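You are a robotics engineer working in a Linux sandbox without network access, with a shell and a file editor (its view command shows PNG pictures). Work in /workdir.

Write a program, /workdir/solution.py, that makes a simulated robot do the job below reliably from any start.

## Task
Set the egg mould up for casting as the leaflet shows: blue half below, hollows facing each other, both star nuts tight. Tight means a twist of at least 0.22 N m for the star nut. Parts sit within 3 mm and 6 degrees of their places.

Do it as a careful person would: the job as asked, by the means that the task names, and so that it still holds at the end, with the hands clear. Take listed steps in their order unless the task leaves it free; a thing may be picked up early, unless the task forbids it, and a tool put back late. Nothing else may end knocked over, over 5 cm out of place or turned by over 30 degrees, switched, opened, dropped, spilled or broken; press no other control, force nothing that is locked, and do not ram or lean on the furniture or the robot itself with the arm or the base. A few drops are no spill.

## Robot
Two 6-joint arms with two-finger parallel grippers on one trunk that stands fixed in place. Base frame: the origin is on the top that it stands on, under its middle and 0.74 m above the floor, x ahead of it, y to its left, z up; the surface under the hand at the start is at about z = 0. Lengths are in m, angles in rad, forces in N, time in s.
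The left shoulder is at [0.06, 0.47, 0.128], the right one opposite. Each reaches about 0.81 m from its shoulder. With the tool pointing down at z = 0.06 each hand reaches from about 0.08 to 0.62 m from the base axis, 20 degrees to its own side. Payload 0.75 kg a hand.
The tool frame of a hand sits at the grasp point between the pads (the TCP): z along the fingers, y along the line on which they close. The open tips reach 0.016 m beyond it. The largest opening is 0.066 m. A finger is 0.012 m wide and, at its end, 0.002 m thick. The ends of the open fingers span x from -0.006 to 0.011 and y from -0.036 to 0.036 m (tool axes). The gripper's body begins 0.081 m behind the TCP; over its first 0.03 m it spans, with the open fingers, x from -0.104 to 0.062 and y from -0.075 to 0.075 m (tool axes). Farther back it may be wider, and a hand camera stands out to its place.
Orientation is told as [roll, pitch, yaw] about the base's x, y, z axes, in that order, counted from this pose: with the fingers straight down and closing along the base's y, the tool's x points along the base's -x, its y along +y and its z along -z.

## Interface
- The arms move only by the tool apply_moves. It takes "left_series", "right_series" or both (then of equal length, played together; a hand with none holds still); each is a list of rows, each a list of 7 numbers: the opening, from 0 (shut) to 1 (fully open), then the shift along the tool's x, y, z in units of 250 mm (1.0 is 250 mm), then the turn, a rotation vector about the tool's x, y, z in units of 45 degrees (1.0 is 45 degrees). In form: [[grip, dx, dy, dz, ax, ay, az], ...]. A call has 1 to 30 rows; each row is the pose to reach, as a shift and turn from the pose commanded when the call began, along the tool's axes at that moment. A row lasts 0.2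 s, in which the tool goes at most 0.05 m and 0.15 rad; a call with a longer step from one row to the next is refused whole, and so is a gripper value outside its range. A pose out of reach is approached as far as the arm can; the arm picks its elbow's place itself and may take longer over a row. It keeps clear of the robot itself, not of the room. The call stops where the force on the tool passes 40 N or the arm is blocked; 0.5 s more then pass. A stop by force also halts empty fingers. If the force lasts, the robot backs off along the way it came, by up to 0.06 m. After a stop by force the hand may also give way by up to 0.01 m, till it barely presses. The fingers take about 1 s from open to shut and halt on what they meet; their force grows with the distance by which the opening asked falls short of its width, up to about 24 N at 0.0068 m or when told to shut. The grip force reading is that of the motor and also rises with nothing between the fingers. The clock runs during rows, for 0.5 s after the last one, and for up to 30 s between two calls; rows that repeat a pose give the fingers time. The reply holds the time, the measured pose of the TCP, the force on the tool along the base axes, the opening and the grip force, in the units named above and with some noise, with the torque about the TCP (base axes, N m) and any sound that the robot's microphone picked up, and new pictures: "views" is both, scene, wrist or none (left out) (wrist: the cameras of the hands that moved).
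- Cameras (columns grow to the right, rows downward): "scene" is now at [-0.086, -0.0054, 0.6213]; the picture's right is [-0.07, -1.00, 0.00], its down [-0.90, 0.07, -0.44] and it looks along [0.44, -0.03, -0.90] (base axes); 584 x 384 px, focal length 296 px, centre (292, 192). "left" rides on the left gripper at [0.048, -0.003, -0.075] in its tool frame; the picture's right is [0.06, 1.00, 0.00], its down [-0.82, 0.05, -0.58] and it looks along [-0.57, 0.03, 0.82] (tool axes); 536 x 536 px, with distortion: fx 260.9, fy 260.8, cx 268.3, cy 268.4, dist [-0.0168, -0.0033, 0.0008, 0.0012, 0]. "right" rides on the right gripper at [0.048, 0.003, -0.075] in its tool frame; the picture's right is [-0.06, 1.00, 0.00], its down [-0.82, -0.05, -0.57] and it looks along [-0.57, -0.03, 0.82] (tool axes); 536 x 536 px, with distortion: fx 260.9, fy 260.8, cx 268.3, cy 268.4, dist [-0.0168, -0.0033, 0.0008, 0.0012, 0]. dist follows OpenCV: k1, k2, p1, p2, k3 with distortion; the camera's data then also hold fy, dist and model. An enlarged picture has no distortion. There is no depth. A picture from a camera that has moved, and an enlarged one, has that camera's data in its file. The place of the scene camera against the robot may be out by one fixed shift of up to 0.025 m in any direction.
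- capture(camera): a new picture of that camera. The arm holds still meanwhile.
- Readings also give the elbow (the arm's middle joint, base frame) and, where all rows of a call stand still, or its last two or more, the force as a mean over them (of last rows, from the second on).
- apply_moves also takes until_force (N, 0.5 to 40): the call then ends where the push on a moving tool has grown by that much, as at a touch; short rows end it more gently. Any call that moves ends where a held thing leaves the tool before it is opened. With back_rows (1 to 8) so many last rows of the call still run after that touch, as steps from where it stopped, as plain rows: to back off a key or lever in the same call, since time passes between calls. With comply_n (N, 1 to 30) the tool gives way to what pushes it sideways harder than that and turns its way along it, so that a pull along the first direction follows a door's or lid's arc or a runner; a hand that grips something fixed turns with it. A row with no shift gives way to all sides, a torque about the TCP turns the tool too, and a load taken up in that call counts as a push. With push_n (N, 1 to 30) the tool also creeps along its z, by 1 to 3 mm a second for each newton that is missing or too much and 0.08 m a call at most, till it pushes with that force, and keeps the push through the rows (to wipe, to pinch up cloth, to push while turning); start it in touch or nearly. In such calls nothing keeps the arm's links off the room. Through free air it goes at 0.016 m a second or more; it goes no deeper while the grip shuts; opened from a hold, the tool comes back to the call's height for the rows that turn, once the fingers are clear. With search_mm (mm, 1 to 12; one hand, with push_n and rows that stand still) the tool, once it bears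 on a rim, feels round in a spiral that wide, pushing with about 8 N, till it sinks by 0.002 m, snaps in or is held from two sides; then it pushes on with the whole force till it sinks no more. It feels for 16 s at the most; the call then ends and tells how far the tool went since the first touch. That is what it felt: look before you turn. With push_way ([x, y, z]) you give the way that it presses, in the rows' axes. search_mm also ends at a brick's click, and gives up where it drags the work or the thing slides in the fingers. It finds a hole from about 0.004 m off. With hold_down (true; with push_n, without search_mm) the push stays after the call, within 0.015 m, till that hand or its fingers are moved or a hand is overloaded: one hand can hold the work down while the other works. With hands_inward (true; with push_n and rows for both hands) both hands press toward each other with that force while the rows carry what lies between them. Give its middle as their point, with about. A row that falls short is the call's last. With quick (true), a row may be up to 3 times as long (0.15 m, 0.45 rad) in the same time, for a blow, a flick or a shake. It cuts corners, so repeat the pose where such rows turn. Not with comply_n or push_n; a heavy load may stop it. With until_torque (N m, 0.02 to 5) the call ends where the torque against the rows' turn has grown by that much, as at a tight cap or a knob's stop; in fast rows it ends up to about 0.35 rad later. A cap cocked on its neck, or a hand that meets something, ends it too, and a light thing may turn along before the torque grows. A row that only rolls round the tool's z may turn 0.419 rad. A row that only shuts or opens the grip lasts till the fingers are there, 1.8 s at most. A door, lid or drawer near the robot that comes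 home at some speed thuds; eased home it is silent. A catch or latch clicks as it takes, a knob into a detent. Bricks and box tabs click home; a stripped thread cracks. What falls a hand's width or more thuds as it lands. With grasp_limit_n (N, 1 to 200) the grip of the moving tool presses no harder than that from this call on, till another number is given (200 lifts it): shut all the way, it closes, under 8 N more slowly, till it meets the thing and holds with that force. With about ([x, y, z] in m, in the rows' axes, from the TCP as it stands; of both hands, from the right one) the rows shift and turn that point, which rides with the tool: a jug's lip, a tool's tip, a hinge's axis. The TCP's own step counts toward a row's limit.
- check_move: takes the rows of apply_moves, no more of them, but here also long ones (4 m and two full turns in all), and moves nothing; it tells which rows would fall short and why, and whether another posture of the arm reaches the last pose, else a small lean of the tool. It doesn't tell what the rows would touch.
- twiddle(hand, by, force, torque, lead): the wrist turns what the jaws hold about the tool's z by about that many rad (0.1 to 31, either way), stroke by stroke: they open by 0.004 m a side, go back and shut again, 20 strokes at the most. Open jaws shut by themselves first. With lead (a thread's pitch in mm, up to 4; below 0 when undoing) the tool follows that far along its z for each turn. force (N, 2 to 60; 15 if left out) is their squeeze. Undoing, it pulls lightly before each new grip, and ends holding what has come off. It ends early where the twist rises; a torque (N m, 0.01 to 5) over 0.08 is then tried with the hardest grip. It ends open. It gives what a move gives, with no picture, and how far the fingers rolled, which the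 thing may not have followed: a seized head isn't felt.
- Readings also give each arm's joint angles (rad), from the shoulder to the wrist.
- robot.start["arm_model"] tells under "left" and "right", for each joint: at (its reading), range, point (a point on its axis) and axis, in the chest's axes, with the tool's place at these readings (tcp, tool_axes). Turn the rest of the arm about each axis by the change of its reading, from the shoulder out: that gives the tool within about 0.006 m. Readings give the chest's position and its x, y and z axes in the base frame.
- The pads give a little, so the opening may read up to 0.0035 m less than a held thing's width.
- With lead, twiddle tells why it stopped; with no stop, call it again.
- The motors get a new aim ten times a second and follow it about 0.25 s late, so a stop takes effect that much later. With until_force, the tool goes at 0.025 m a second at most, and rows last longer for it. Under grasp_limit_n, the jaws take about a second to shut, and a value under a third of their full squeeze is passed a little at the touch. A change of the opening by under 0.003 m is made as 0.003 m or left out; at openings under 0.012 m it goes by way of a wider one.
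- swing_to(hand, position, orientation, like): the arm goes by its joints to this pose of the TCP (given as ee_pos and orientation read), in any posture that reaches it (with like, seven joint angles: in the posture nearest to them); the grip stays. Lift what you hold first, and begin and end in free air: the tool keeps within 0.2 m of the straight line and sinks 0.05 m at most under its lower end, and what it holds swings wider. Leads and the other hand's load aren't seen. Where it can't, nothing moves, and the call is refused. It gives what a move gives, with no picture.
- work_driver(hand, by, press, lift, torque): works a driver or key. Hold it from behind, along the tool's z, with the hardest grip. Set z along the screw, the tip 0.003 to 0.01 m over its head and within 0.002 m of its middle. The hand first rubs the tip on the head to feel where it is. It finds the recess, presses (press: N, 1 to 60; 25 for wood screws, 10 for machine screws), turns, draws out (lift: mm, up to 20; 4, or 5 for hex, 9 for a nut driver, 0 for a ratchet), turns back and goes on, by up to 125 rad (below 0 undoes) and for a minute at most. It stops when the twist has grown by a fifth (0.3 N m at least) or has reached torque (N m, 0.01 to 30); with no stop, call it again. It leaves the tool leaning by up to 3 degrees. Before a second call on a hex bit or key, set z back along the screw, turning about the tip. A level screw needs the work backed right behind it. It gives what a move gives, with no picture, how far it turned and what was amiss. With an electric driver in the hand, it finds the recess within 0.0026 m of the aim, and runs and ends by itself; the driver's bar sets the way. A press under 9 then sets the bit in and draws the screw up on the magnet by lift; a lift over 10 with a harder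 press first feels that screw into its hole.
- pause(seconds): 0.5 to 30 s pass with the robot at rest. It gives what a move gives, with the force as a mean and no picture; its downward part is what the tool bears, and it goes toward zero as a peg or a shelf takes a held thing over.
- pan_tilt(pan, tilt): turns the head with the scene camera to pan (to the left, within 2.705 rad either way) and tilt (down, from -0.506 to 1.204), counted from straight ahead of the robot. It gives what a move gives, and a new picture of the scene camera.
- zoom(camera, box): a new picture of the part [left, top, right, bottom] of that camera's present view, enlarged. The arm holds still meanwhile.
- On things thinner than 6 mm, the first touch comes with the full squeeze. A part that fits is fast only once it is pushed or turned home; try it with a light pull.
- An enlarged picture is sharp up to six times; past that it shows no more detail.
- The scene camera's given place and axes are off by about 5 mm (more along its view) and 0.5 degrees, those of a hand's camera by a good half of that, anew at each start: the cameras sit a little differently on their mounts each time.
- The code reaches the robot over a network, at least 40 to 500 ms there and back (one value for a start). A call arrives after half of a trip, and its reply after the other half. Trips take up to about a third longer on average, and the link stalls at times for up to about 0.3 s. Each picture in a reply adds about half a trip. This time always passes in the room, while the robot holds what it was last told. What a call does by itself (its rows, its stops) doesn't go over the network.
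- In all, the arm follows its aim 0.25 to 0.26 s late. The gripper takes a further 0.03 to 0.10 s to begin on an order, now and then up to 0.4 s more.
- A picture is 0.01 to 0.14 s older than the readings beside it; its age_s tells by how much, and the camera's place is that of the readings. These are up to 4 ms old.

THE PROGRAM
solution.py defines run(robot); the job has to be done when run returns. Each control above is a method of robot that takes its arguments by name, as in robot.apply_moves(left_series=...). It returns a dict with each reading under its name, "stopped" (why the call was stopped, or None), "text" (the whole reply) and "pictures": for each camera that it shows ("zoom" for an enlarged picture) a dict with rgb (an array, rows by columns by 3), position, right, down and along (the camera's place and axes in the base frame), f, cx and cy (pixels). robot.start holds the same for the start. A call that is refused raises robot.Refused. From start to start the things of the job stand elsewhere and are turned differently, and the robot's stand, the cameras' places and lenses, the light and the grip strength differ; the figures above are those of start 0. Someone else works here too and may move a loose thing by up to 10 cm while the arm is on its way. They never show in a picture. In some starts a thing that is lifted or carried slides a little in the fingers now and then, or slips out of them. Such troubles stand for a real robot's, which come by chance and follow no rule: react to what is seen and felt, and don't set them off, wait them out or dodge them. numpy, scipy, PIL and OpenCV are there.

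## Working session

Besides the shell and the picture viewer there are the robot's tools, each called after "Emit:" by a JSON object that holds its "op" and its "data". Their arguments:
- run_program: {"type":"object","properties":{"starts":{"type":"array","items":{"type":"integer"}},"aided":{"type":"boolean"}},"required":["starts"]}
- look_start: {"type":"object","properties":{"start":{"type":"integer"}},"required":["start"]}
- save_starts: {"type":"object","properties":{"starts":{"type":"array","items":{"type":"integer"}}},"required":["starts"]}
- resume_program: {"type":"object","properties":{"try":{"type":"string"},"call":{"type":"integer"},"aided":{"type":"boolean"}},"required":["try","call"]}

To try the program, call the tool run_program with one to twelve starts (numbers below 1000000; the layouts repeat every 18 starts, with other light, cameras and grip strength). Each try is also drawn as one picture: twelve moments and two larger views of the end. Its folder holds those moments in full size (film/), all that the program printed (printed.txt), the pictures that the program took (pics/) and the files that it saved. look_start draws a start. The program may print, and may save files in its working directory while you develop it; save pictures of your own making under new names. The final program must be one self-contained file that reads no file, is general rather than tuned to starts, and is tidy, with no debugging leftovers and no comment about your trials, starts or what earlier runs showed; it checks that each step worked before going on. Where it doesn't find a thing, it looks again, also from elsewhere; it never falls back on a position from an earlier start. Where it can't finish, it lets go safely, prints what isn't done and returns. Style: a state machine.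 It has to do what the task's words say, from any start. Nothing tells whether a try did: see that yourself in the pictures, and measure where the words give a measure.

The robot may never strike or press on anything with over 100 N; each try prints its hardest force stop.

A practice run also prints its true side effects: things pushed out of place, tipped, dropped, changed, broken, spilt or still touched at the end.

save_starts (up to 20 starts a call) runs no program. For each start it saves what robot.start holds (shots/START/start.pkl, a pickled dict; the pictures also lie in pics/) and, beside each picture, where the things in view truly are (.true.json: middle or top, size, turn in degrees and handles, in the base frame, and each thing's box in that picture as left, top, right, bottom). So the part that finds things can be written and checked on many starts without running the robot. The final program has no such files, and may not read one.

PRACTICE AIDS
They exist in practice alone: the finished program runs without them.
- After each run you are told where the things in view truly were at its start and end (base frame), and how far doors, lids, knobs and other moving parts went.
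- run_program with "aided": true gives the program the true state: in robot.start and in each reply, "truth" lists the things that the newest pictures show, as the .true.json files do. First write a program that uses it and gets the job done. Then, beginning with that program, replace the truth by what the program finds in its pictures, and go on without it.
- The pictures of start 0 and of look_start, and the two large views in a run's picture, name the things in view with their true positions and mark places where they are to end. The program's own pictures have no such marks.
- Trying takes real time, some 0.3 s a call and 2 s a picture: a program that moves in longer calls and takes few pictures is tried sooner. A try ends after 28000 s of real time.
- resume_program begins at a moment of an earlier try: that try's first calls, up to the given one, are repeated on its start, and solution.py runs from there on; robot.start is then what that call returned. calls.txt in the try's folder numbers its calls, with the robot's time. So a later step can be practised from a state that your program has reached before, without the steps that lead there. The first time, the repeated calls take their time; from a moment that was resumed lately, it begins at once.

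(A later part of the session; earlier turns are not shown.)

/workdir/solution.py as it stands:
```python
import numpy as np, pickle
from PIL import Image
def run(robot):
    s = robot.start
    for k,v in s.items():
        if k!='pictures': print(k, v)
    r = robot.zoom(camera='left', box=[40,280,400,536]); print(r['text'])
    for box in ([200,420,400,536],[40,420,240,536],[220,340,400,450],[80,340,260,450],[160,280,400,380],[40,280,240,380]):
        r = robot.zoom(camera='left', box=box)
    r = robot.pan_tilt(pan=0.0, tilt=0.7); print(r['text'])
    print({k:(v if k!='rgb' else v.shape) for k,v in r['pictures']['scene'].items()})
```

View /workdir/tmp/a.png

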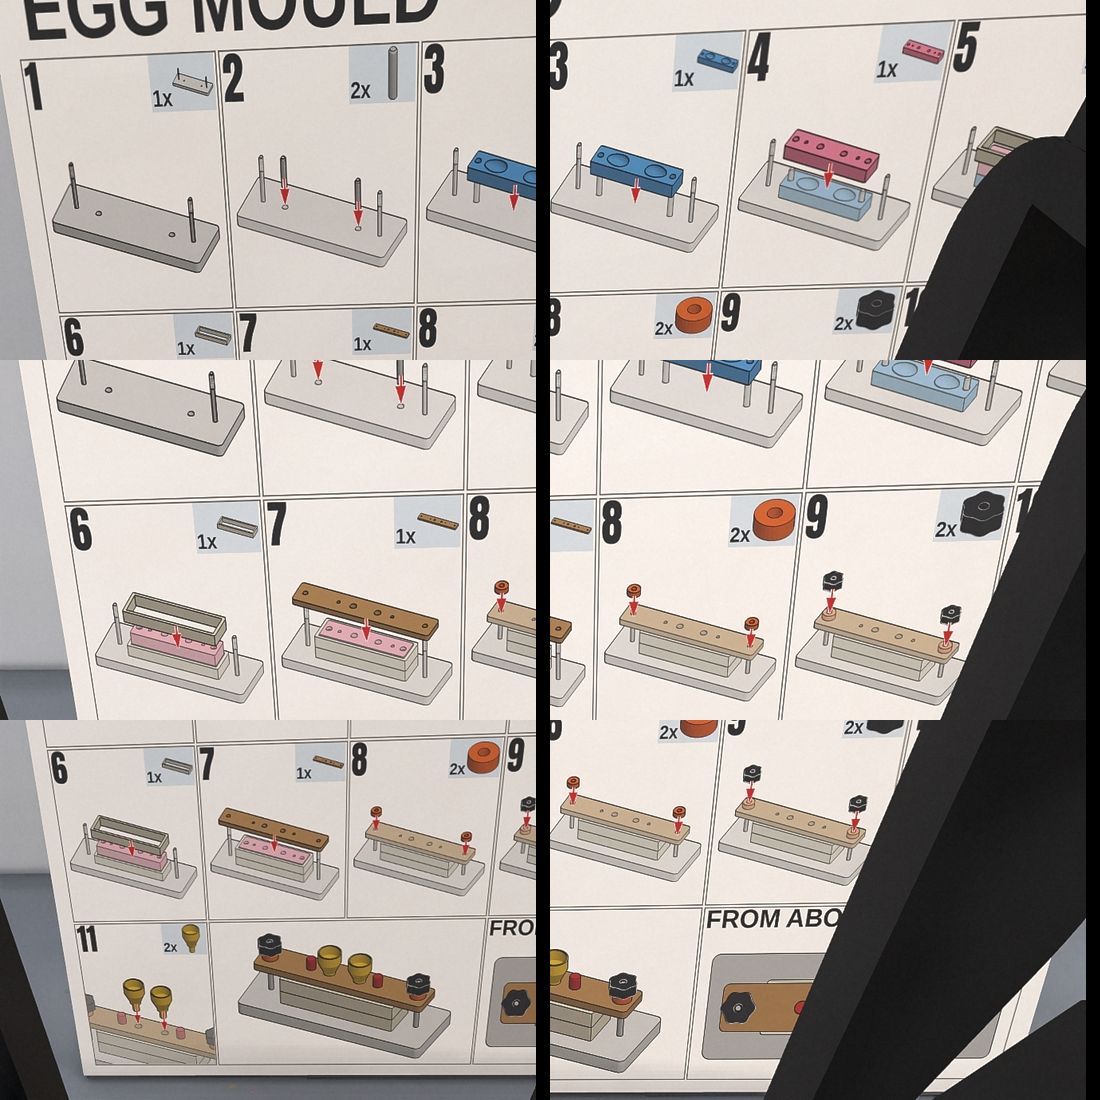

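```bash
cd /workdir; python3 -c "
from PIL import Image
import glob
for p in range(3):
    W=Image.new('RGB',(584*2,384*3))
    for k in range(6):
        W.paste(Image.open(f'shots/{p*6+k}/pics/000_scene.png'),((k%2)*584,(k//2)*384))
    W.save(f'tmp/m{p}.png')
"
python3 - <<'EOF'
import json,pickle
for s in range(18):
    d={}
    for c in ('scene','left','right'):
        for t in json.load(open(f'/workdir/shots/{s}/pics/000_{c}.true.json'))['things']:
            d[(t['name'],tuple(t['centre']))]=t
    st=pickle.load(open(f'/workdir/shots/{s}/start.pkl','rb'))
    print('START',s, len(d), st['left_ee_pos'], st['right_ee_pos'], st['head pan, tilt'], st['chest position'])
    print('  ', '; '.join(f"{k[0].replace('mould ','').replace('pouring ','')} {t['centre'][0]:.3f},{t['centre'][1]:.3f},{t['centre'][2]:.3f} y{t['yaw']:.0f}"+(f" t{t['tilt']}" if t['tilt'] else '') for k,t in sorted(d.items())))
EOF
```

```text
START 0 16 [0.2877, 0.0191, 0.2142] [0.3074, -0.2835, 0.3245] [-0.073, 1.119] [-0.0002, 0.0, 0.1281]
   clamp plate 0.430,-0.019,0.005 y-91; core pin 0.173,-0.281,0.007 y-112 t90; core pin 0.203,-0.063,0.007 y72 t90; guide pin 0.281,-0.234,0.030 y-90; guide pin 0.335,-0.234,0.030 y-90; lower half 0.220,0.339,0.011 y-154; base 0.323,-0.012,0.049 y-90; jacket 0.446,-0.356,0.011 y90; jacket 0.489,0.295,0.011 y0; spout 0.183,-0.176,0.025 y-179; spout 0.371,-0.455,0.025 y31; spacer 0.091,-0.030,0.005 y174; spacer 0.171,-0.001,0.005 y-167; star nut 0.091,-0.156,0.009 y-68; star nut 0.187,0.117,0.009 y19; upper half 0.284,0.201,0.011 y14
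START 1 16 [0.351, 0.0293, 0.2138] [0.3866, -0.4326, 0.2658] [-0.063, 1.145] [-0.0002, -0.0, 0.1281]
   clamp plate 0.420,-0.011,0.005 y-91; core pin 0.125,-0.076,0.007 y168 t90; core pin 0.336,-0.420,0.007 y55 t90; guide pin 0.292,-0.210,0.030 y-92; guide pin 0.346,-0.212,0.030 y-92; lower half 0.109,0.198,0.011 y-76; base 0.323,-0.012,0.049 y-90; jacket 0.410,0.342,0.011 y117; jacket 0.456,-0.268,0.011 y71; spout 0.181,-0.244,0.025 y-81; spout 0.191,-0.020,0.025 y31; spacer 0.194,-0.076,0.005 y-59; spacer 0.465,0.168,0.005 y-104; star nut 0.070,-0.085,0.009 y-56; star nut 0.174,-0.357,0.009 y134; upper half 0.248,0.302,0.011 y80
START 2 16 [0.3953, 0.4694, 0.2031] [0.3294, -0.3397, 0.3286] [-0.157, 0.942] [-0.0, 0.0001, 0.1281]
   clamp plate 0.446,-0.007,0.005 y-90; core pin 0.131,-0.331,0.007 y-71 t90; core pin 0.213,-0.205,0.007 y-48 t90; guide pin 0.281,-0.234,0.030 y-90; guide pin 0.335,-0.234,0.030 y-90; long clock hand 0.371,0.623,0.005 y-90; lower half 0.159,0.207,0.011 y-109; jacket 0.503,0.360,0.011 y92; jacket 0.582,-0.307,0.011 y-26; spout 0.317,-0.475,0.025 y-113; spout 0.437,-0.387,0.025 y138; spacer 0.161,-0.228,0.005 y0; spacer 0.305,0.291,0.005 y178; star nut 0.166,0.063,0.009 y25; star nut 0.293,0.217,0.009 y38; upper half 0.385,0.255,0.011 y-86
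START 3 16 [0.2888, -0.002, 0.2139] [0.3437, -0.3371, 0.2786] [-0.157, 1.108] [-0.0, -0.0, 0.1281]
   clamp plate 0.432,0.014,0.005 y-85; core pin 0.042,-0.278,0.007 y-57 t90; core pin 0.258,-0.442,0.007 y-134 t90; guide pin 0.281,-0.234,0.030 y-90; guide pin 0.335,-0.234,0.030 y-90; lower half 0.304,0.245,0.011 y-68; base 0.323,-0.012,0.049 y-90; jacket 0.519,0.351,0.011 y-126; jacket 0.562,-0.286,0.011 y-179; spout 0.240,-0.330,0.025 y-13; spout 0.503,-0.415,0.025 y-39; spacer 0.084,-0.211,0.005 y105; spacer 0.194,-0.201,0.005 y-168; star nut 0.138,-0.155,0.009 y-99; star nut 0.343,0.418,0.009 y138; upper half 0.113,0.194,0.011 y-3
START 4 16 [0.2883, -0.0064, 0.214] [0.3655, -0.3018, 0.251] [-0.136, 0.929] [-0.0002, -0.0001, 0.1282]
   clamp plate 0.453,-0.105,0.005 y74; core pin 0.219,-0.222,0.007 y11 t90; core pin 0.310,-0.185,0.007 y86 t90; guide pin 0.281,-0.234,0.030 y-90; guide pin 0.335,-0.234,0.030 y-90; lower half 0.514,0.337,0.011 y101; base 0.323,-0.012,0.049 y-90; jacket 0.427,0.338,0.011 y-93; jacket 0.539,-0.398,0.011 y-111; spout 0.143,-0.331,0.025 y92; spout 0.299,-0.458,0.025 y-123; spacer 0.142,-0.023,0.005 y-104; spacer 0.212,-0.107,0.005 y-169; star nut 0.128,0.225,0.009 y50; star nut 0.158,-0.155,0.009 y67; upper half 0.324,0.356,0.011 y-100
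START 5 16 [0.3414, 0.0874, 0.2397] [0.4104, -0.2841, 0.2156] [0.119, 1.138] [-0.0, 0.0002, 0.128]
   clamp plate 0.473,-0.015,0.005 y-86; core pin 0.140,-0.058,0.007 y-21 t90; core pin 0.223,-0.415,0.007 y-56 t90; guide pin 0.289,-0.230,0.030 y-81; guide pin 0.342,-0.222,0.030 y-81; lower half 0.155,0.317,0.011 y-5; jacket 0.465,-0.294,0.011 y-102; jacket 0.483,0.280,0.011 y-18; pin block 0.326,-0.293,0.012 y-81; spout 0.222,-0.182,0.025 y-31; spout 0.223,-0.071,0.025 y-115; spacer 0.088,0.155,0.005 y115; spacer 0.095,-0.156,0.005 y68; star nut 0.172,0.245,0.009 y-105; star nut 0.205,0.093,0.009 y50; upper half 0.298,0.265,0.011 y-94
START 6 16 [0.3947, 0.47, 0.2032] [0.3376, -0.4057, 0.3131] [-0.042, 0.998] [0.0003, 0.0001, 0.1279]
   clamp plate 0.383,0.000,0.005 y-87; core pin 0.378,-0.169,0.007 y-111 t90; core pin 0.435,-0.232,0.007 y142 t90; guide pin 0.231,-0.234,0.030 y-90; guide pin 0.285,-0.234,0.030 y-90; long clock hand 0.321,0.623,0.005 y-90; lower half 0.101,0.213,0.011 y18; jacket 0.381,0.286,0.011 y104; jacket 0.463,-0.373,0.011 y46; spout 0.099,-0.336,0.025 y120; spout 0.317,-0.483,0.025 y175; spacer 0.015,-0.107,0.005 y-54; spacer 0.147,-0.195,0.005 y-126; star nut 0.087,-0.004,0.009 y66; star nut 0.178,0.101,0.009 y-107; upper half 0.257,0.272,0.011 y-80
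START 7 16 [0.3968, 0.4701, 0.2809] [0.3678, -0.4745, 0.2858] [-0.117, 1.037] [-0.0, 0.0001, 0.1279]
   clamp plate 0.435,0.015,0.005 y-88; core pin 0.125,-0.314,0.007 y-78 t90; core pin 0.232,-0.269,0.007 y177 t90; guide pin 0.281,-0.234,0.030 y-90; guide pin 0.335,-0.234,0.030 y-90; long clock hand 0.371,0.623,0.005 y-90; lower half 0.221,0.233,0.011 y-22; jacket 0.514,0.345,0.011 y133; jacket 0.517,-0.376,0.011 y138; spout 0.226,-0.460,0.025 y-118; spout 0.482,-0.161,0.025 y-129; spacer 0.202,-0.130,0.005 y20; spacer 0.496,0.108,0.005 y156; star nut 0.137,0.049,0.009 y128; star nut 0.154,-0.217,0.009 y95; upper half 0.358,0.280,0.011 y-87
START 8 16 [0.3501, 0.0423, 0.2138] [0.3434, -0.2373, 0.2613] [-0.073, 1.08] [-0.0001, 0.0, 0.128]
   clamp plate 0.435,-0.006,0.005 y-89; core pin 0.299,-0.442,0.007 y95 t90; core pin 0.499,-0.073,0.007 y94 t90; guide pin 0.281,-0.234,0.030 y-90; guide pin 0.335,-0.234,0.030 y-90; lower half 0.207,0.275,0.011 y-112; base 0.323,-0.012,0.049 y-90; jacket 0.465,0.246,0.011 y85; jacket 0.471,-0.262,0.011 y-80; spout 0.128,-0.277,0.025 y-141; spout 0.392,-0.242,0.025 y-92; spacer 0.168,-0.116,0.005 y168; spacer 0.214,-0.160,0.005 y-31; star nut 0.100,-0.044,0.009 y26; star nut 0.171,0.074,0.009 y95; upper half 0.331,0.250,0.011 y-83
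START 9 16 [0.2879, -0.0015, 0.2136] [0.3086, -0.357, 0.2941] [0.016, 1.089] [0.0001, -0.0001, 0.128]
   clamp plate 0.377,-0.012,0.005 y-90; core pin 0.126,-0.098,0.007 y34 t90; core pin 0.229,-0.352,0.021 y86 t28; guide pin 0.256,-0.257,0.030 y-89; guide pin 0.310,-0.256,0.030 y-89; lower half 0.115,0.113,0.011 y-100; base 0.273,-0.012,0.049 y-90; jacket 0.449,-0.340,0.011 y-89; jacket 0.455,0.357,0.011 y35; spout 0.148,-0.349,0.025 y38; spout 0.177,-0.189,0.025 y1; spacer 0.168,-0.014,0.005 y-144; spacer 0.328,-0.192,0.005 y-106; star nut 0.083,-0.209,0.009 y10; star nut 0.129,0.286,0.009 y-109; upper half 0.306,0.202,0.011 y-12
START 10 16 [0.3962, 0.4699, 0.257] [0.397, -0.3648, 0.2616] [0.096, 0.986] [0.0002, 0.0002, 0.1281]
   clamp plate 0.423,-0.007,0.005 y-91; core pin 0.099,-0.158,0.007 y150 t90; core pin 0.133,-0.248,0.007 y172 t90; guide pin 0.281,-0.234,0.030 y-90; guide pin 0.335,-0.234,0.030 y-90; lower half 0.104,0.249,0.011 y152; jacket 0.504,0.326,0.011 y-16; jacket 0.523,-0.360,0.011 y-1; pin block 0.308,-0.302,0.012 y-90; spout 0.172,-0.128,0.025 y15; spout 0.184,-0.333,0.025 y86; spacer 0.194,-0.011,0.005 y105; spacer 0.232,0.124,0.005 y-168; star nut 0.114,-0.008,0.009 y170; star nut 0.124,0.120,0.009 y-22; upper half 0.345,0.285,0.011 y-76
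START 11 16 [0.3954, 0.4712, 0.2352] [0.3037, -0.3319, 0.2411] [0.143, 0.988] [-0.0001, 0.0, 0.1281]
   clamp plate 0.439,-0.019,0.005 y-95; core pin 0.160,-0.174,0.007 y51 t90; core pin 0.226,-0.405,0.007 y90 t90; guide pin 0.281,-0.213,0.030 y-89; guide pin 0.335,-0.212,0.030 y-89; lower half 0.154,0.245,0.011 y153; jacket 0.536,-0.396,0.011 y23; jacket 0.555,0.301,0.011 y79; pin block 0.309,-0.280,0.012 y-89; spout 0.111,-0.112,0.025 y60; spout 0.416,-0.199,0.025 y15; spacer 0.152,0.064,0.005 y-148; spacer 0.406,0.238,0.005 y73; star nut 0.096,0.014,0.009 y92; star nut 0.189,-0.304,0.009 y19; upper half 0.300,0.330,0.011 y-96
START 12 16 [0.3948, 0.4713, 0.2031] [0.3447, -0.4267, 0.3328] [-0.152, 0.991] [-0.0, 0.0, 0.1279]
   clamp plate 0.444,-0.190,0.005 y-88; core pin 0.071,-0.344,0.007 y-99 t90; core pin 0.211,-0.317,0.007 y-39 t90; guide pin 0.287,-0.337,0.030 y-91; guide pin 0.341,-0.338,0.030 y-91; long clock hand 0.371,0.523,0.005 y-90; lower half 0.091,0.140,0.011 y-96; jacket 0.462,0.258,0.011 y-173; jacket 0.499,-0.487,0.011 y-126; spout 0.188,-0.220,0.025 y175; spout 0.478,-0.257,0.025 y87; spacer 0.114,-0.083,0.005 y41; spacer 0.172,-0.031,0.005 y-53; star nut 0.191,0.046,0.009 y88; star nut 0.560,0.135,0.009 y31; upper half 0.307,0.224,0.011 y-101
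START 13 16 [0.3969, 0.4706, 0.2656] [0.3331, -0.3074, 0.2707] [0.094, 1.201] [-0.0001, 0.0001, 0.128]
   clamp plate 0.385,0.008,0.005 y-93; core pin 0.028,-0.105,0.007 y106 t90; core pin 0.439,-0.018,0.007 y7 t90; guide pin 0.217,-0.209,0.030 y-88; guide pin 0.271,-0.206,0.030 y-88; lower half 0.086,0.178,0.011 y-157; jacket 0.387,0.339,0.011 y-93; jacket 0.447,-0.314,0.011 y-137; pin block 0.247,-0.275,0.012 y-88; spout 0.402,-0.175,0.025 y-164; spout 0.418,-0.446,0.025 y-176; spacer 0.139,0.018,0.005 y-157; spacer 0.143,-0.139,0.005 y-162; star nut 0.176,-0.051,0.009 y-162; star nut 0.177,0.331,0.009 y-49; upper half 0.293,0.297,0.011 y-97
START 14 16 [0.2876, 0.0174, 0.2146] [0.3632, -0.4336, 0.2727] [-0.061, 1.098] [0.0002, -0.0001, 0.128]
   clamp plate 0.423,-0.102,0.005 y-89; core pin 0.142,-0.274,0.007 y110 t90; core pin 0.484,-0.021,0.007 y-163 t90; guide pin 0.296,-0.251,0.030 y-92; guide pin 0.350,-0.253,0.030 y-92; lower half 0.122,0.263,0.011 y83; base 0.323,-0.012,0.049 y-90; jacket 0.421,0.308,0.011 y105; jacket 0.598,-0.344,0.011 y-26; spout 0.200,-0.402,0.025 y-151; spout 0.219,-0.182,0.025 y29; spacer 0.185,0.225,0.005 y115; spacer 0.232,0.100,0.005 y124; star nut 0.175,-0.325,0.009 y-7; star nut 0.181,-0.112,0.009 y-140; upper half 0.274,0.256,0.011 y-79
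START 15 16 [0.3968, 0.4699, 0.2938] [0.306, -0.3466, 0.2987] [-0.073, 1.009] [0.0001, -0.0001, 0.1281]
   clamp plate 0.466,-0.089,0.005 y92; core pin 0.405,-0.179,0.007 y41 t90; core pin 0.465,-0.358,0.007 y150 t90; guide pin 0.274,-0.328,0.030 y-88; guide pin 0.328,-0.327,0.030 y-88; lower half 0.120,0.209,0.011 y78; jacket 0.477,-0.505,0.011 y55; jacket 0.500,0.239,0.011 y-73; pin block 0.303,-0.396,0.012 y-88; spout 0.181,-0.187,0.025 y87; spout 0.204,-0.450,0.025 y95; spacer 0.164,-0.018,0.005 y-139; spacer 0.189,-0.303,0.005 y120; star nut 0.055,-0.328,0.009 y161; star nut 0.092,-0.085,0.009 y154; upper half 0.360,0.151,0.011 y-120
START 16 16 [0.3964, 0.471, 0.2835] [0.3035, -0.4285, 0.2889] [-0.297, 1.1] [-0.0, -0.0002, 0.1279]
   clamp plate 0.441,-0.092,0.005 y99; core pin 0.114,-0.357,0.007 y70 t90; core pin 0.384,-0.480,0.007 y26 t90; guide pin 0.281,-0.334,0.030 y-90; guide pin 0.335,-0.334,0.030 y-90; lower half 0.114,0.105,0.011 y176; jacket 0.476,0.238,0.011 y-93; jacket 0.525,-0.429,0.011 y-2; pin block 0.308,-0.402,0.012 y-90; spout 0.226,-0.543,0.025 y139; spout 0.435,-0.340,0.025 y35; spacer 0.139,-0.004,0.005 y-163; spacer 0.238,0.192,0.005 y167; star nut 0.067,-0.125,0.009 y-95; star nut 0.191,-0.301,0.009 y1; upper half 0.380,0.206,0.011 y-78
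START 17 16 [0.2879, 0.0128, 0.2141] [0.3005, -0.2903, 0.3361] [-0.122, 0.972] [-0.0001, -0.0, 0.128]
   clamp plate 0.432,0.068,0.005 y-86; core pin 0.415,-0.196,0.007 y23 t90; core pin 0.450,-0.101,0.007 y65 t90; guide pin 0.281,-0.234,0.030 y-90; guide pin 0.335,-0.234,0.030 y-90; lower half 0.212,0.276,0.011 y-25; base 0.323,-0.012,0.049 y-90; jacket 0.479,-0.390,0.011 y-41; jacket 0.522,0.344,0.011 y26; spout 0.179,-0.136,0.025 y36; spout 0.346,-0.477,0.025 y122; spacer 0.166,-0.208,0.005 y3; spacer 0.206,-0.304,0.005 y101; star nut 0.131,0.103,0.009 y166; star nut 0.207,-0.050,0.009 y-55; upper half 0.363,0.376,0.011 y85
```

View /workdir/tmp/m0.png

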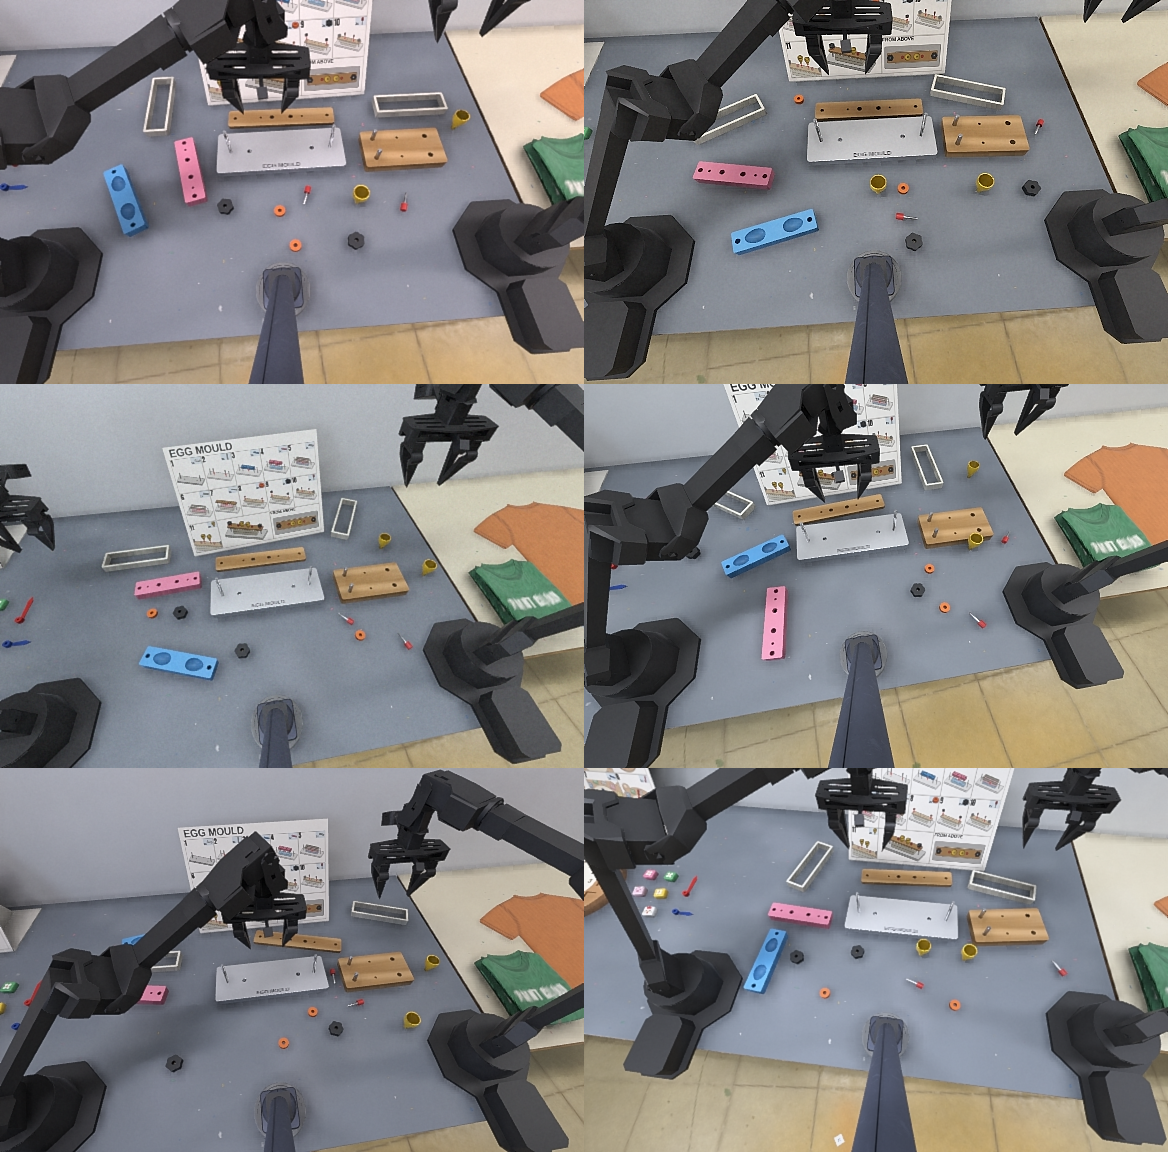

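View /workdir/tmp/m1.png

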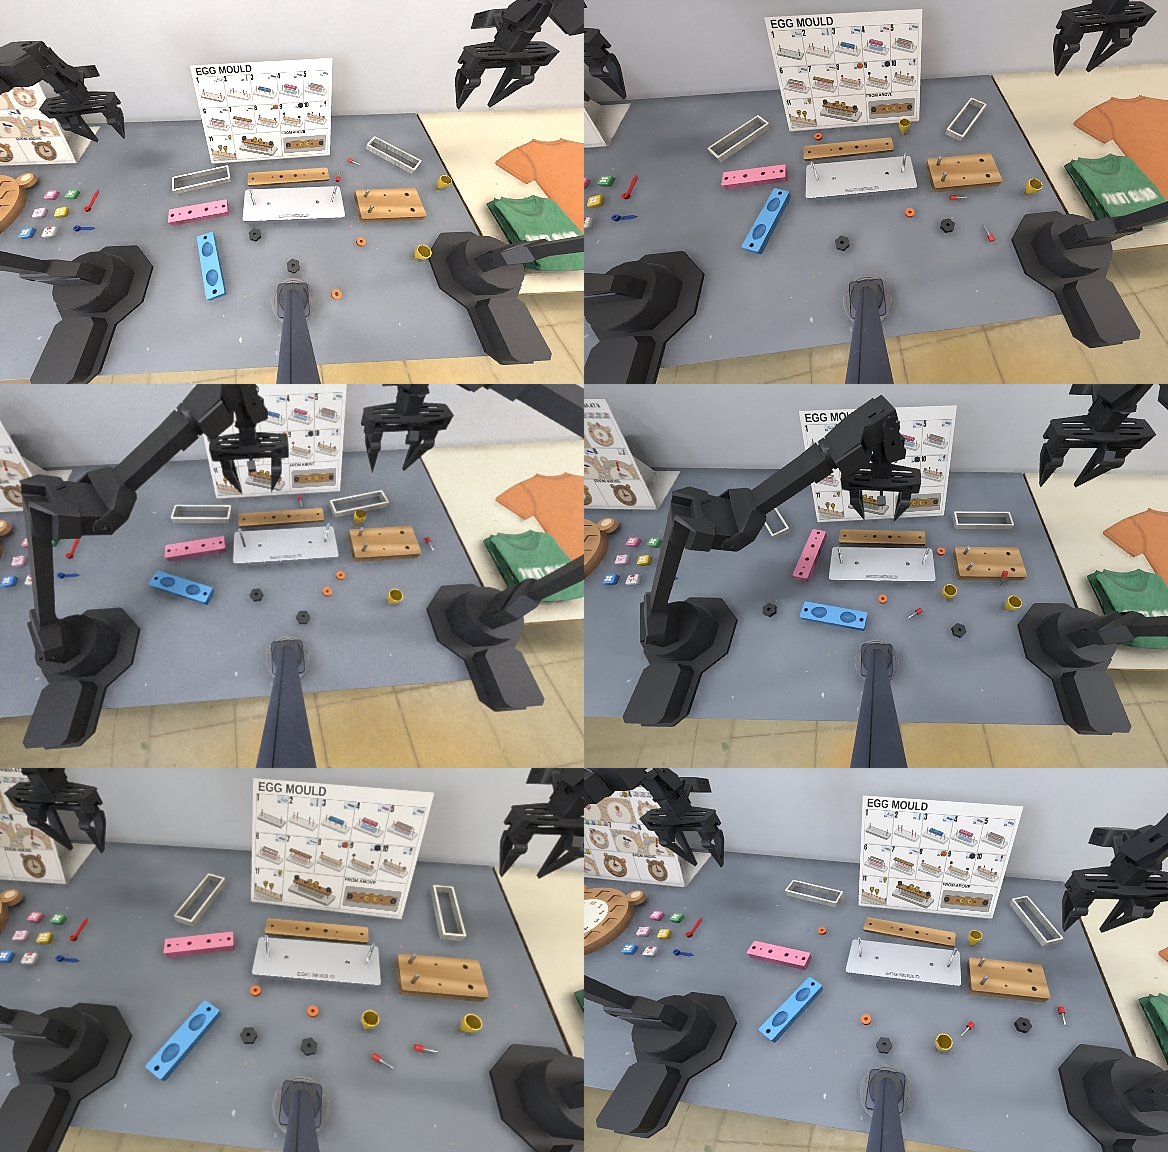

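View /workdir/tmp/m2.png

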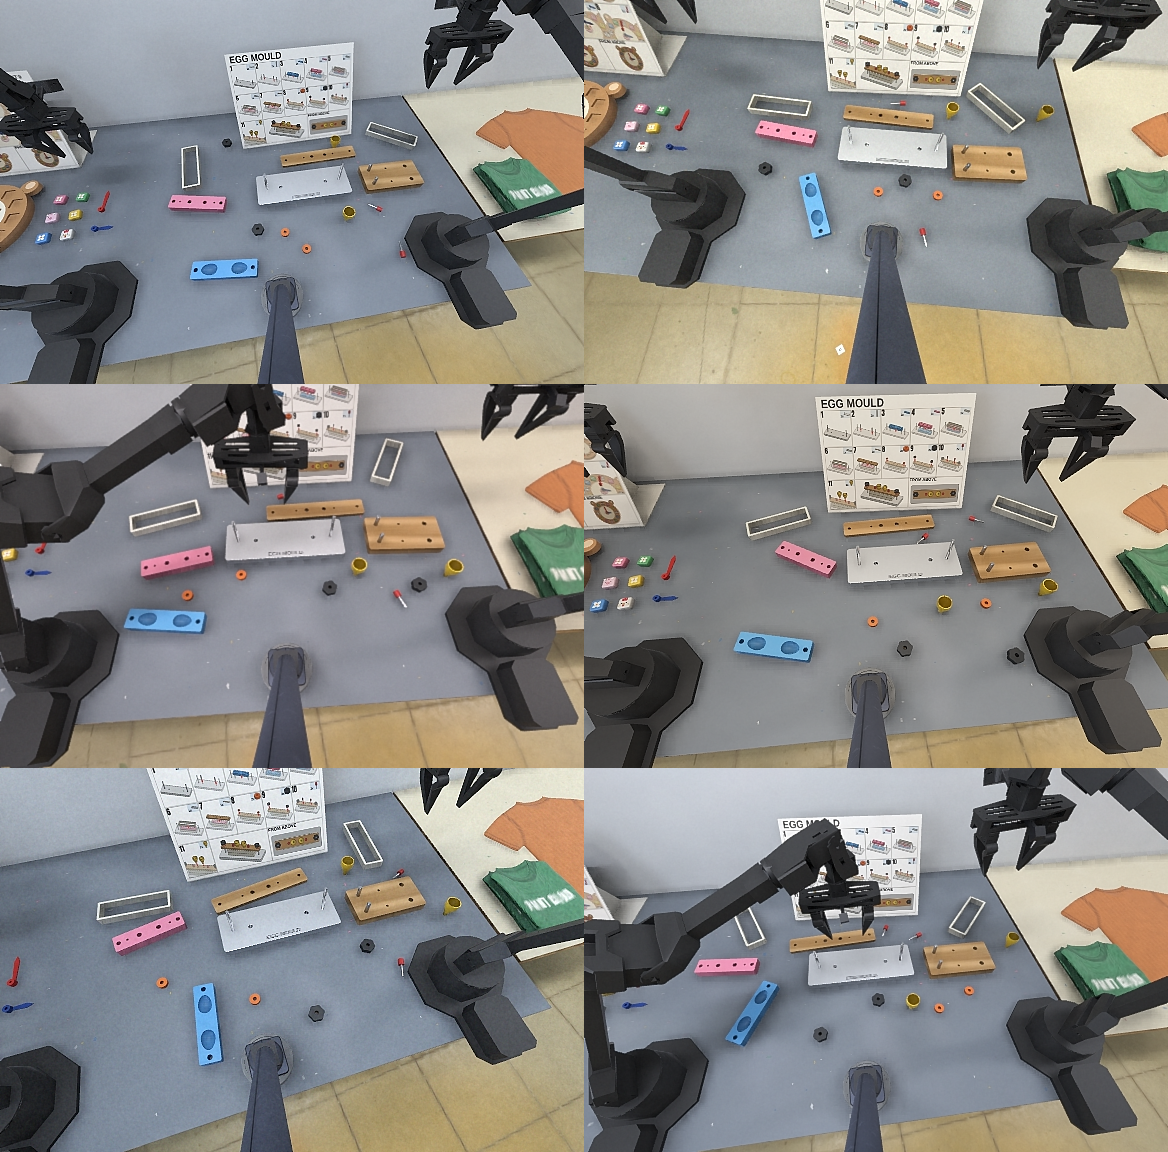

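```bash
cd /workdir; mkdir -p dev; cat > dev/base0.py <<'EOF'
import numpy as np, pickle, cv2
from scipy.spatial.transform import Rotation as Rot
R0 = np.diag([-1.0, 1.0, -1.0])
def ori(rpy): return Rot.from_euler('xyz', rpy).as_matrix() @ R0
def rpy(R): return Rot.from_matrix(R @ R0).as_euler('xyz')
class Bot:
    def __init__(s, robot):
        s.robot = robot; s.r = robot.start; s.grip = {'left':1.0,'right':1.0}; s.log=[]
        s.cmd = {h: s.pose(h) for h in ('left','right')}
    def pose(s, h): return np.array(s.r[h+'_ee_pos']), ori(s.r[h+'_orientation'])
    def call(s, name, **kw):
        r = getattr(s.robot, name)(**kw)
        if 'left_ee_pos' in r: s.r = r
        s.log.append((name, kw, {k:v for k,v in r.items() if k!='pictures'}, {c:{k:v for k,v in p.items() if k!='rgb'} for c,p in r.get('pictures',{}).items()}))
        return r
    def goto(s, h, p, R, grip=None, step=0.04, hold=0, **kw):
        if grip is not None: s.grip[h] = grip
        p0, Rc = s.cmd[h]
        d = Rc.T @ (np.asarray(p) - p0); w = Rot.from_matrix(Rc.T @ R).as_rotvec()
        n = max(1, int(np.ceil(max(np.linalg.norm(d)/step, np.linalg.norm(w)/0.14))))
        rows = [[s.grip[h], *(d*min(i,n)/n/0.25), *(w*min(i,n)/n/(np.pi/4))] for i in range(1, n+1+hold)]
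        r = s.call('apply_moves', **{h+'_series': [[float(x) for x in r] for r in rows]}, **kw)
        s.cmd[h] = (np.array(p, float), R)
        if r['stopped']: print('STOPPED', r['stopped']); s.cmd[h] = s.pose(h)
        return r
    def show(s, h, tag=''):
        p, R = s.pose(h); pc, Rc = s.cmd[h]
        print(tag, h, 't', s.r['clock'], 'p', p, 'err mm', np.round((p-pc)*1e3,1), 'deg', np.round(np.degrees(Rot.from_matrix(R@Rc.T).as_rotvec()),2), 'F', s.r[h+'_contact_force'], 'M', s.r[h+'_moment'], 'open', s.r[h+'_opening'], s.r[h+'_grip_force'], 'q', s.r[h+'_joint angles'])
    def save(s): pickle.dump(s.log, open('log.pkl','wb'))
def proj(pic, P):
    d = np.asarray(P) - pic['position']
    return np.array([pic['cx'] + pic['f']*(d@pic['right'])/(d@pic['along']), pic['cy'] + pic['f']*(d@pic['down'])/(d@pic['along'])])
EOF
cat > dev/e1.py <<'EOF'
def run(robot):
    b = Bot(robot)
    print(robot.start['text'])
    b.call('zoom', camera='scene', box=[160,40,330,180])
    b.call('zoom', camera='scene', box=[255,45,330,125])
    b.call('zoom', camera='scene', box=[215,105,330,165])
    b.call('zoom', camera='scene', box=[205,160,335,240])
    def look(h, target, dist, yaw=0, pitch=0.6, boxes=([118,118,418,418],)):
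        R = ori([0,pitch,yaw])
        cam = np.array([0.048,0,-0.075]); al = np.array([-0.57,0,0.82])
        p = np.array(target) - R@(cam + al*dist)
        r = b.goto(h, p, R, views='wrist'); b.show(h)
        for bx in boxes: b.call('zoom', camera=h, box=bx)
    look('right', [0.323,-0.012,0.01], 0.30, yaw=0.0, pitch=0.3, boxes=([118,50,418,350],))
    look('right', [0.323,-0.012,0.01], 0.25, yaw=0.0, pitch=0.0, boxes=([118,50,418,350],))
    look('right', [0.446,-0.007,0.01], 0.25, yaw=0.0, pitch=0.0, boxes=([118,50,418,350],))
    look('right', [0.213,-0.205,0.01], 0.2, yaw=0.0, pitch=0.0, boxes=([168,168,368,368],))
    look('right', [0.308,-0.26,0.02], 0.2, yaw=0.0, pitch=0.0, boxes=([168,168,368,368],))
    look('right', [0.437,-0.387,0.02], 0.2, yaw=0.0, pitch=-0.3, boxes=([218,218,318,318],))
    look('left', [0.385,0.255,0.02], 0.2, yaw=0.0, pitch=0.0, boxes=([118,118,418,418],))
    look('left', [0.503,0.36,0.02], 0.2, yaw=0.0, pitch=0.0, boxes=([118,118,418,418],))
    look('left', [0.293,0.217,0.02], 0.16, yaw=0.0, pitch=0.0, boxes=([218,218,318,318],))
    look('left', [0.159,0.207,0.02], 0.2, yaw=0.0, pitch=0.0, boxes=([118,118,418,418],))
    print(b.r['text'])
    b.save()
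EOF
cat dev/base0.py dev/e1.py > solution.py
```

```text
(no output)
```

Emit:
{"op": "run_program", "data": {"starts": [2], "aided": true}}

```text
start 2: the program ran to its end; ended at 29 s after 24 calls; force stops 0; side effects: none; picture: runs/003_start2/film.png
truly, at the start (base frame, m): lower mould half middle [0.159, 0.207, 0.011], turned -109.0 degrees; upper mould half middle [0.385, 0.255, 0.011], turned -86.0 degrees; clamp plate middle [0.446, -0.007, 0.005], turned -90.0 degrees; guide pin middle [0.281, -0.234, 0.03], turned -90.0 degrees; mould jacket middle [0.503, 0.36, 0.011], turned 92.0 degrees; spacer middle [0.305, 0.291, 0.005], turned 178.0 degrees; core pin middle [0.131, -0.331, 0.007], turned -71.0 degrees; pouring spout middle [0.317, -0.475, 0.025], turned -113.0 degrees; guide pin middle [0.335, -0.234, 0.03], turned -90.0 degrees; mould jacket middle [0.582, -0.307, 0.011], turned -26.0 degrees; spacer middle [0.161, -0.228, 0.005], turned 0.0 degrees; core pin middle [0.213, -0.205, 0.007], turned -48.0 degrees; pouring spout middle [0.437, -0.387, 0.025], turned 138.0 degrees; star nut middle [0.293, 0.217, 0.009], turned 38.0 degrees; star nut middle [0.166, 0.063, 0.009], turned 25.0 degrees; long clock hand middle [0.371, 0.623, 0.005], turned -90.0 degrees
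truly, at the end (base frame, m): lower mould half middle [0.159, 0.207, 0.011], turned -109.0 degrees; upper mould half middle [0.385, 0.255, 0.011], turned -86.0 degrees; clamp plate middle [0.446, -0.007, 0.005], turned -90.0 degrees; guide pin middle [0.281, -0.234, 0.03], turned -90.0 degrees; mould jacket middle [0.503, 0.36, 0.011], turned 92.0 degrees; spacer middle [0.305, 0.291, 0.005], turned 178.0 degrees; core pin middle [0.131, -0.331, 0.007], turned -71.0 degrees; pouring spout middle [0.317, -0.475, 0.025], turned -113.0 degrees; guide pin middle [0.335, -0.234, 0.03], turned -90.0 degrees; mould jacket middle [0.582, -0.307, 0.011], turned -26.0 degrees; spacer middle [0.161, -0.228, 0.005], turned 0.0 degrees; core pin middle [0.213, -0.205, 0.007], turned -48.0 degrees; pouring spout middle [0.437, -0.387, 0.025], turned 138.0 degrees; star nut middle [0.293, 0.217, 0.009], turned 38.0 degrees; star nut middle [0.166, 0.063, 0.009], turned 25.0 degrees; pin block middle [0.308, -0.302, 0.012], turned -90.0 degrees
.49  0.17  0.12] F [0.4, 1.7, -0.6] M [0.13, -0.04, -0.02] open 0.066 0.0 q [1.216, 0.497, 0.0, 1.194, -0.005, 1.477, 1.213]
 right t 9.3 p [ 0.3547 -0.009   0.1384] err mm [ 3.2 -2.  -1.6] deg [-0.52 -0.11 -0.29] F [-3.5, -6.5, -1.2] M [0.06, -0.05, -0.04] open 0.066 0.1 q [1.004, 0.763, 0.0, 0.695, -0.005, 1.691, 1.009]
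 right t 12.5 p [ 0.1496 -0.2041  0.0967] err mm [ 2.6  0.9 -2.3] deg [-0.8  -0.34 -0.12] F [1.9, 2.7, -0.6] M [-0.08, 0.05, -0.01] open 0.066 0.0 q [1.251, -0.143, 0.0, 2.189, -0.009, 1.108, 1.257]
 right t 14.6 p [ 0.2426 -0.2618  0.1067] err mm [ 0.6 -1.8 -2.3] deg [-0.4  -0.29 -0.17] F [-1.2, -1.8, -1.4] M [0.06, -0.07, 0.0] open 0.066 0.0 q [0.857, -0.176, 0.0, 2.185, -0.009, 1.136, 0.864]
 right t 17.1 p [ 0.348  -0.3859  0.0881] err mm [0.4 1.1 2.6] deg [ 0.27 -0.12 -0.09] F [0.9, 0.3, 1.0] M [-0.06, 0.09, 0.0] open 0.066 0.0 q [0.349, -0.241, 0.0, 2.354, -0.145, 0.747, 0.443]
 left t 20.1 p [0.3191 0.2572 0.1103] err mm [0.1 2.2 1.3] deg [ 0.34 -0.11 -0.11] F [-0.9, 0.5, 1.3] M [0.09, 0.13, 0.02] open 0.066 0.0 q [0.691, 0.002, 0.0, 1.974, -0.007, 1.169, 0.691]
 left t 22.4 p [0.4338 0.3608 0.1096] err mm [-3.2  0.8  0.6] deg [0.23 0.23 0.23] F [-3.6, 0.4, -1.6] M [-0.09, -0.09, 0.05] open 0.066 0.1 q [0.286, 0.169, 0.0, 1.758, -0.003, 1.22, 0.288]
 left t 25.1 p [0.251  0.2189 0.0729] err mm [ 1.2  1.9 -3.3] deg [ 0.97  0.11 -0.17] F [2.7, -2.5, 0.4] M [0.12, 0.08, 0.01] open 0.066 0.1 q [0.925, 0.007, 0.0, 2.107, -0.009, 1.044, 0.927]
 left t 27.7 p [0.0934 0.2069 0.1055] err mm [ 0.4 -0.1 -3.5] deg [ 0.8  -0.57 -0.05] F [0.5, -4.1, -0.6] M [-0.12, -0.08, -0.01] open 0.066 0.0 q [1.452, -0.206, 0.0, 2.22, -0.012, 1.141, 1.456]
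clock: 27.7
left_ee_pos: [0.0934, 0.2069, 0.1055]
left_orientation: [0.014, -0.01, -0.001]
left_contact_force: [0.5, -4.1, -0.6]
left_moment: [-0.12, -0.08, -0.01]
left_opening: 0.066
left_grip_force: 0.0
left_joint angles: [1.452, -0.206, 0.0, 2.22, -0.012, 1.141, 1.456]
left_elbow: [0.0599, 0.4731, 0.434]
right_ee_pos: [0.3479, -0.3861, 0.0865]
right_orientation: [0.005, -0.302, -0.001]
right_contact_force: [-1.0, -0.3, 1.7]
right_moment: [-0.02, 0.07, -0.05]
right_opening: 0.066
right_grip_force: 0.0
right_joint angles: [0.349, -0.239, 0.0, 2.356, -0.143, 0.744, 0.442]
right_elbow: [0.0481, -0.4741, 0.4341]
left joints allow a turn about the tool's z of: [4.538, -1.571]
chest position: [-0.0, 0.0001, 0.1281]
chest axes: [[1.0, 0.0, 0.0], [0.0, 1.0, 0.0], [0.0, 0.0, 1.0]]
head pan, tilt: [-0.157, 0.942]
```

```bash
cd /workdir; d=$(ls -d runs/* | tail -1); ls $d $d/pics; cat $d/printed.txt
```

```text
runs/003_start2:
calls.txt
film
film.png
log.pkl
pics
printed.txt
solution.py

runs/003_start2/pics:
000_left.json
000_left.png
000_right.json
000_right.png
000_scene.json
000_scene.png
001_zoom.json
001_zoom.png
002_zoom.json
002_zoom.png
003_zoom.json
003_zoom.png
004_zoom.json
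004_zoom.png
005_right.json
005_right.png
006_zoom.json
006_zoom.png
008_right.json
008_right.png
009_zoom.json
009_zoom.png
010_right.json
010_right.png
011_zoom.json
011_zoom.png
012_right.json
012_right.png
014_zoom.json
014_zoom.png
015_right.json
015_right.png
016_zoom.json
016_zoom.png
017_right.json
017_right.png
018_zoom.json
018_zoom.png
020_left.json
020_left.png
021_zoom.json
021_zoom.png
022_left.json
022_left.png
023_zoom.json
023_zoom.png
025_left.json
025_left.png
026_zoom.json
026_zoom.png
027_left.json
027_left.png
028_zoom.json
028_zoom.png
clock: 0.0
left_ee_pos: [0.3953, 0.4694, 0.2031]
left_orientation: [0.001, 0.014, 0.0]
left_contact_force: [-0.6, -0.2, -0.5]
left_moment: [-0.01, 0.01, -0.02]
left_opening: 0.066
left_grip_force: 0.1
left_joint angles: [0.003, -0.066, 0.0, 1.733, -0.002, 1.491, 0.002]
left_elbow: [0.0989, 0.4701, 0.4308]
right_ee_pos: [0.3294, -0.3397, 0.3286]
right_orientation: [-0.007, 0.011, 0.002]
right_contact_force: [0.0, -0.8, -0.5]
right_moment: [0.0, 0.0, 0.03]
right_opening: 0.066
right_grip_force: 0.0
right_joint angles: [0.45, -0.14, 0.0, 1.389, -0.002, 1.906, 0.449]
right_elbow: [0.0749, -0.4632, 0.4331]
chest position: [-0.0, 0.0001, 0.1281]
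chest axes: [[1.0, 0.0004, 0.0], [-0.0004, 1.0, 0.0], [0.0, 0.0, 1.0]]
head pan, tilt: [-0.157, 0.942]
 right t 4.5 p [ 0.2561 -0.0131  0.2075] err mm [ 0.1 -1.1 -2.2] deg [-0.77 -0.52  0.23] F [-3.4, -5.0, -2.4] M [0.05, -0.09, -0.03] open 0.066 0.0 q [1.066, 0.675, 0.0, 0.648, 0.269, 1.962, 1.15]
 right t 7.0 p [ 0.2306 -0.0128  0.128 ] err mm [  2.1  -0.8 -12. ] deg [-1.49  0.17  0.12] F [0.4, 1.7, -0.6] M [0.13, -0.04, -0.02] open 0.066 0.0 q [1.216, 0.497, 0.0, 1.194, -0.005, 1.477, 1.213]
 right t 9.3 p [ 0.3547 -0.009   0.1384] err mm [ 3.2 -2.  -1.6] deg [-0.52 -0.11 -0.29] F [-3.5, -6.5, -1.2] M [0.06, -0.05, -0.04] open 0.066 0.1 q [1.004, 0.763, 0.0, 0.695, -0.005, 1.691, 1.009]
 right t 12.5 p [ 0.1496 -0.2041  0.0967] err mm [ 2.6  0.9 -2.3] deg [-0.8  -0.34 -0.12] F [1.9, 2.7, -0.6] M [-0.08, 0.05, -0.01] open 0.066 0.0 q [1.251, -0.143, 0.0, 2.189, -0.009, 1.108, 1.257]
 right t 14.6 p [ 0.2426 -0.2618  0.1067] err mm [ 0.6 -1.8 -2.3] deg [-0.4  -0.29 -0.17] F [-1.2, -1.8, -1.4] M [0.06, -0.07, 0.0] open 0.066 0.0 q [0.857, -0.176, 0.0, 2.185, -0.009, 1.136, 0.864]
 right t 17.1 p [ 0.348  -0.3859  0.0881] err mm [0.4 1.1 2.6] deg [ 0.27 -0.12 -0.09] F [0.9, 0.3, 1.0] M [-0.06, 0.09, 0.0] open 0.066 0.0 q [0.349, -0.241, 0.0, 2.354, -0.145, 0.747, 0.443]
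 left t 20.1 p [0.3191 0.2572 0.1103] err mm [0.1 2.2 1.3] deg [ 0.34 -0.11 -0.11] F [-0.9, 0.5, 1.3] M [0.09, 0.13, 0.02] open 0.066 0.0 q [0.691, 0.002, 0.0, 1.974, -0.007, 1.169, 0.691]
 left t 22.4 p [0.4338 0.3608 0.1096] err mm [-3.2  0.8  0.6] deg [0.23 0.23 0.23] F [-3.6, 0.4, -1.6] M [-0.09, -0.09, 0.05] open 0.066 0.1 q [0.286, 0.169, 0.0, 1.758, -0.003, 1.22, 0.288]
 left t 25.1 p [0.251  0.2189 0.0729] err mm [ 1.2  1.9 -3.3] deg [ 0.97  0.11 -0.17] F [2.7, -2.5, 0.4] M [0.12, 0.08, 0.01] open 0.066 0.1 q [0.925, 0.007, 0.0, 2.107, -0.009, 1.044, 0.927]
 left t 27.7 p [0.0934 0.2069 0.1055] err mm [ 0.4 -0.1 -3.5] deg [ 0.8  -0.57 -0.05] F [0.5, -4.1, -0.6] M [-0.12, -0.08, -0.01] open 0.066 0.0 q [1.452, -0.206, 0.0, 2.22, -0.012, 1.141, 1.456]
clock: 27.7
left_ee_pos: [0.0934, 0.2069, 0.1055]
left_orientation: [0.014, -0.01, -0.001]
left_contact_force: [0.5, -4.1, -0.6]
left_moment: [-0.12, -0.08, -0.01]
left_opening: 0.066
left_grip_force: 0.0
left_joint angles: [1.452, -0.206, 0.0, 2.22, -0.012, 1.141, 1.456]
left_elbow: [0.0599, 0.4731, 0.434]
right_ee_pos: [0.3479, -0.3861, 0.0865]
right_orientation: [0.005, -0.302, -0.001]
right_contact_force: [-1.0, -0.3, 1.7]
right_moment: [-0.02, 0.07, -0.05]
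right_opening: 0.066
right_grip_force: 0.0
right_joint angles: [0.349, -0.239, 0.0, 2.356, -0.143, 0.744, 0.442]
right_elbow: [0.0481, -0.4741, 0.4341]
left joints allow a turn about the tool's z of: [4.538, -1.571]
chest position: [-0.0, 0.0001, 0.1281]
chest axes: [[1.0, 0.0, 0.0], [0.0, 1.0, 0.0], [0.0, 0.0, 1.0]]
head pan, tilt: [-0.157, 0.942]
```

```bash
cd /workdir; cat > dev/mont.py <<'EOF'
import sys, glob
from PIL import Image, ImageDraw
# usage: mont.py run cols scale ids...
run, cols, sc = sys.argv[1], int(sys.argv[2]), float(sys.argv[3])
d = glob.glob(f'/workdir/runs/{int(run):03d}_*')[0]
fs=[]
for a in sys.argv[4:]:
    if a.isdigit(): fs += sorted(glob.glob(f'{d}/pics/{int(a):03d}_*.png'))
    else: fs += sorted(glob.glob(f'{d}/{a}'))
ims=[Image.open(f).convert('RGB') for f in fs]
ims=[i.resize((int(i.width*sc),int(i.height*sc)),Image.LANCZOS) for i in ims]
w=max(i.width for i in ims); h=max(i.height for i in ims)
W=Image.new('RGB',(w*cols,h*((len(ims)+cols-1)//cols)))
for k,(i,f) in enumerate(zip(ims,fs)):
    ImageDraw.Draw(i).text((3,3),f.split('/')[-1],fill=(255,255,0))
    W.paste(i,((k%cols)*w,(k//cols)*h))
W.save('/workdir/tmp/a.png'); print(W.size)
EOF
python3 dev/mont.py 3 2 1 1 2 3 4; cp tmp/a.png tmp/b.png;  python3 dev/mont.py 3 3 1 5 6 8 9 10 11; cp tmp/a.png tmp/c.png; python3 dev/mont.py 3 3 1 12 14 15 16 17 18;cp tmp/a.png tmp/d.png;  python3 dev/mont.py 3 2 1 21 23 26 28
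```

```text
(1168, 768)
(1608, 1072)
(1608, 1072)
(1072, 1072)
```

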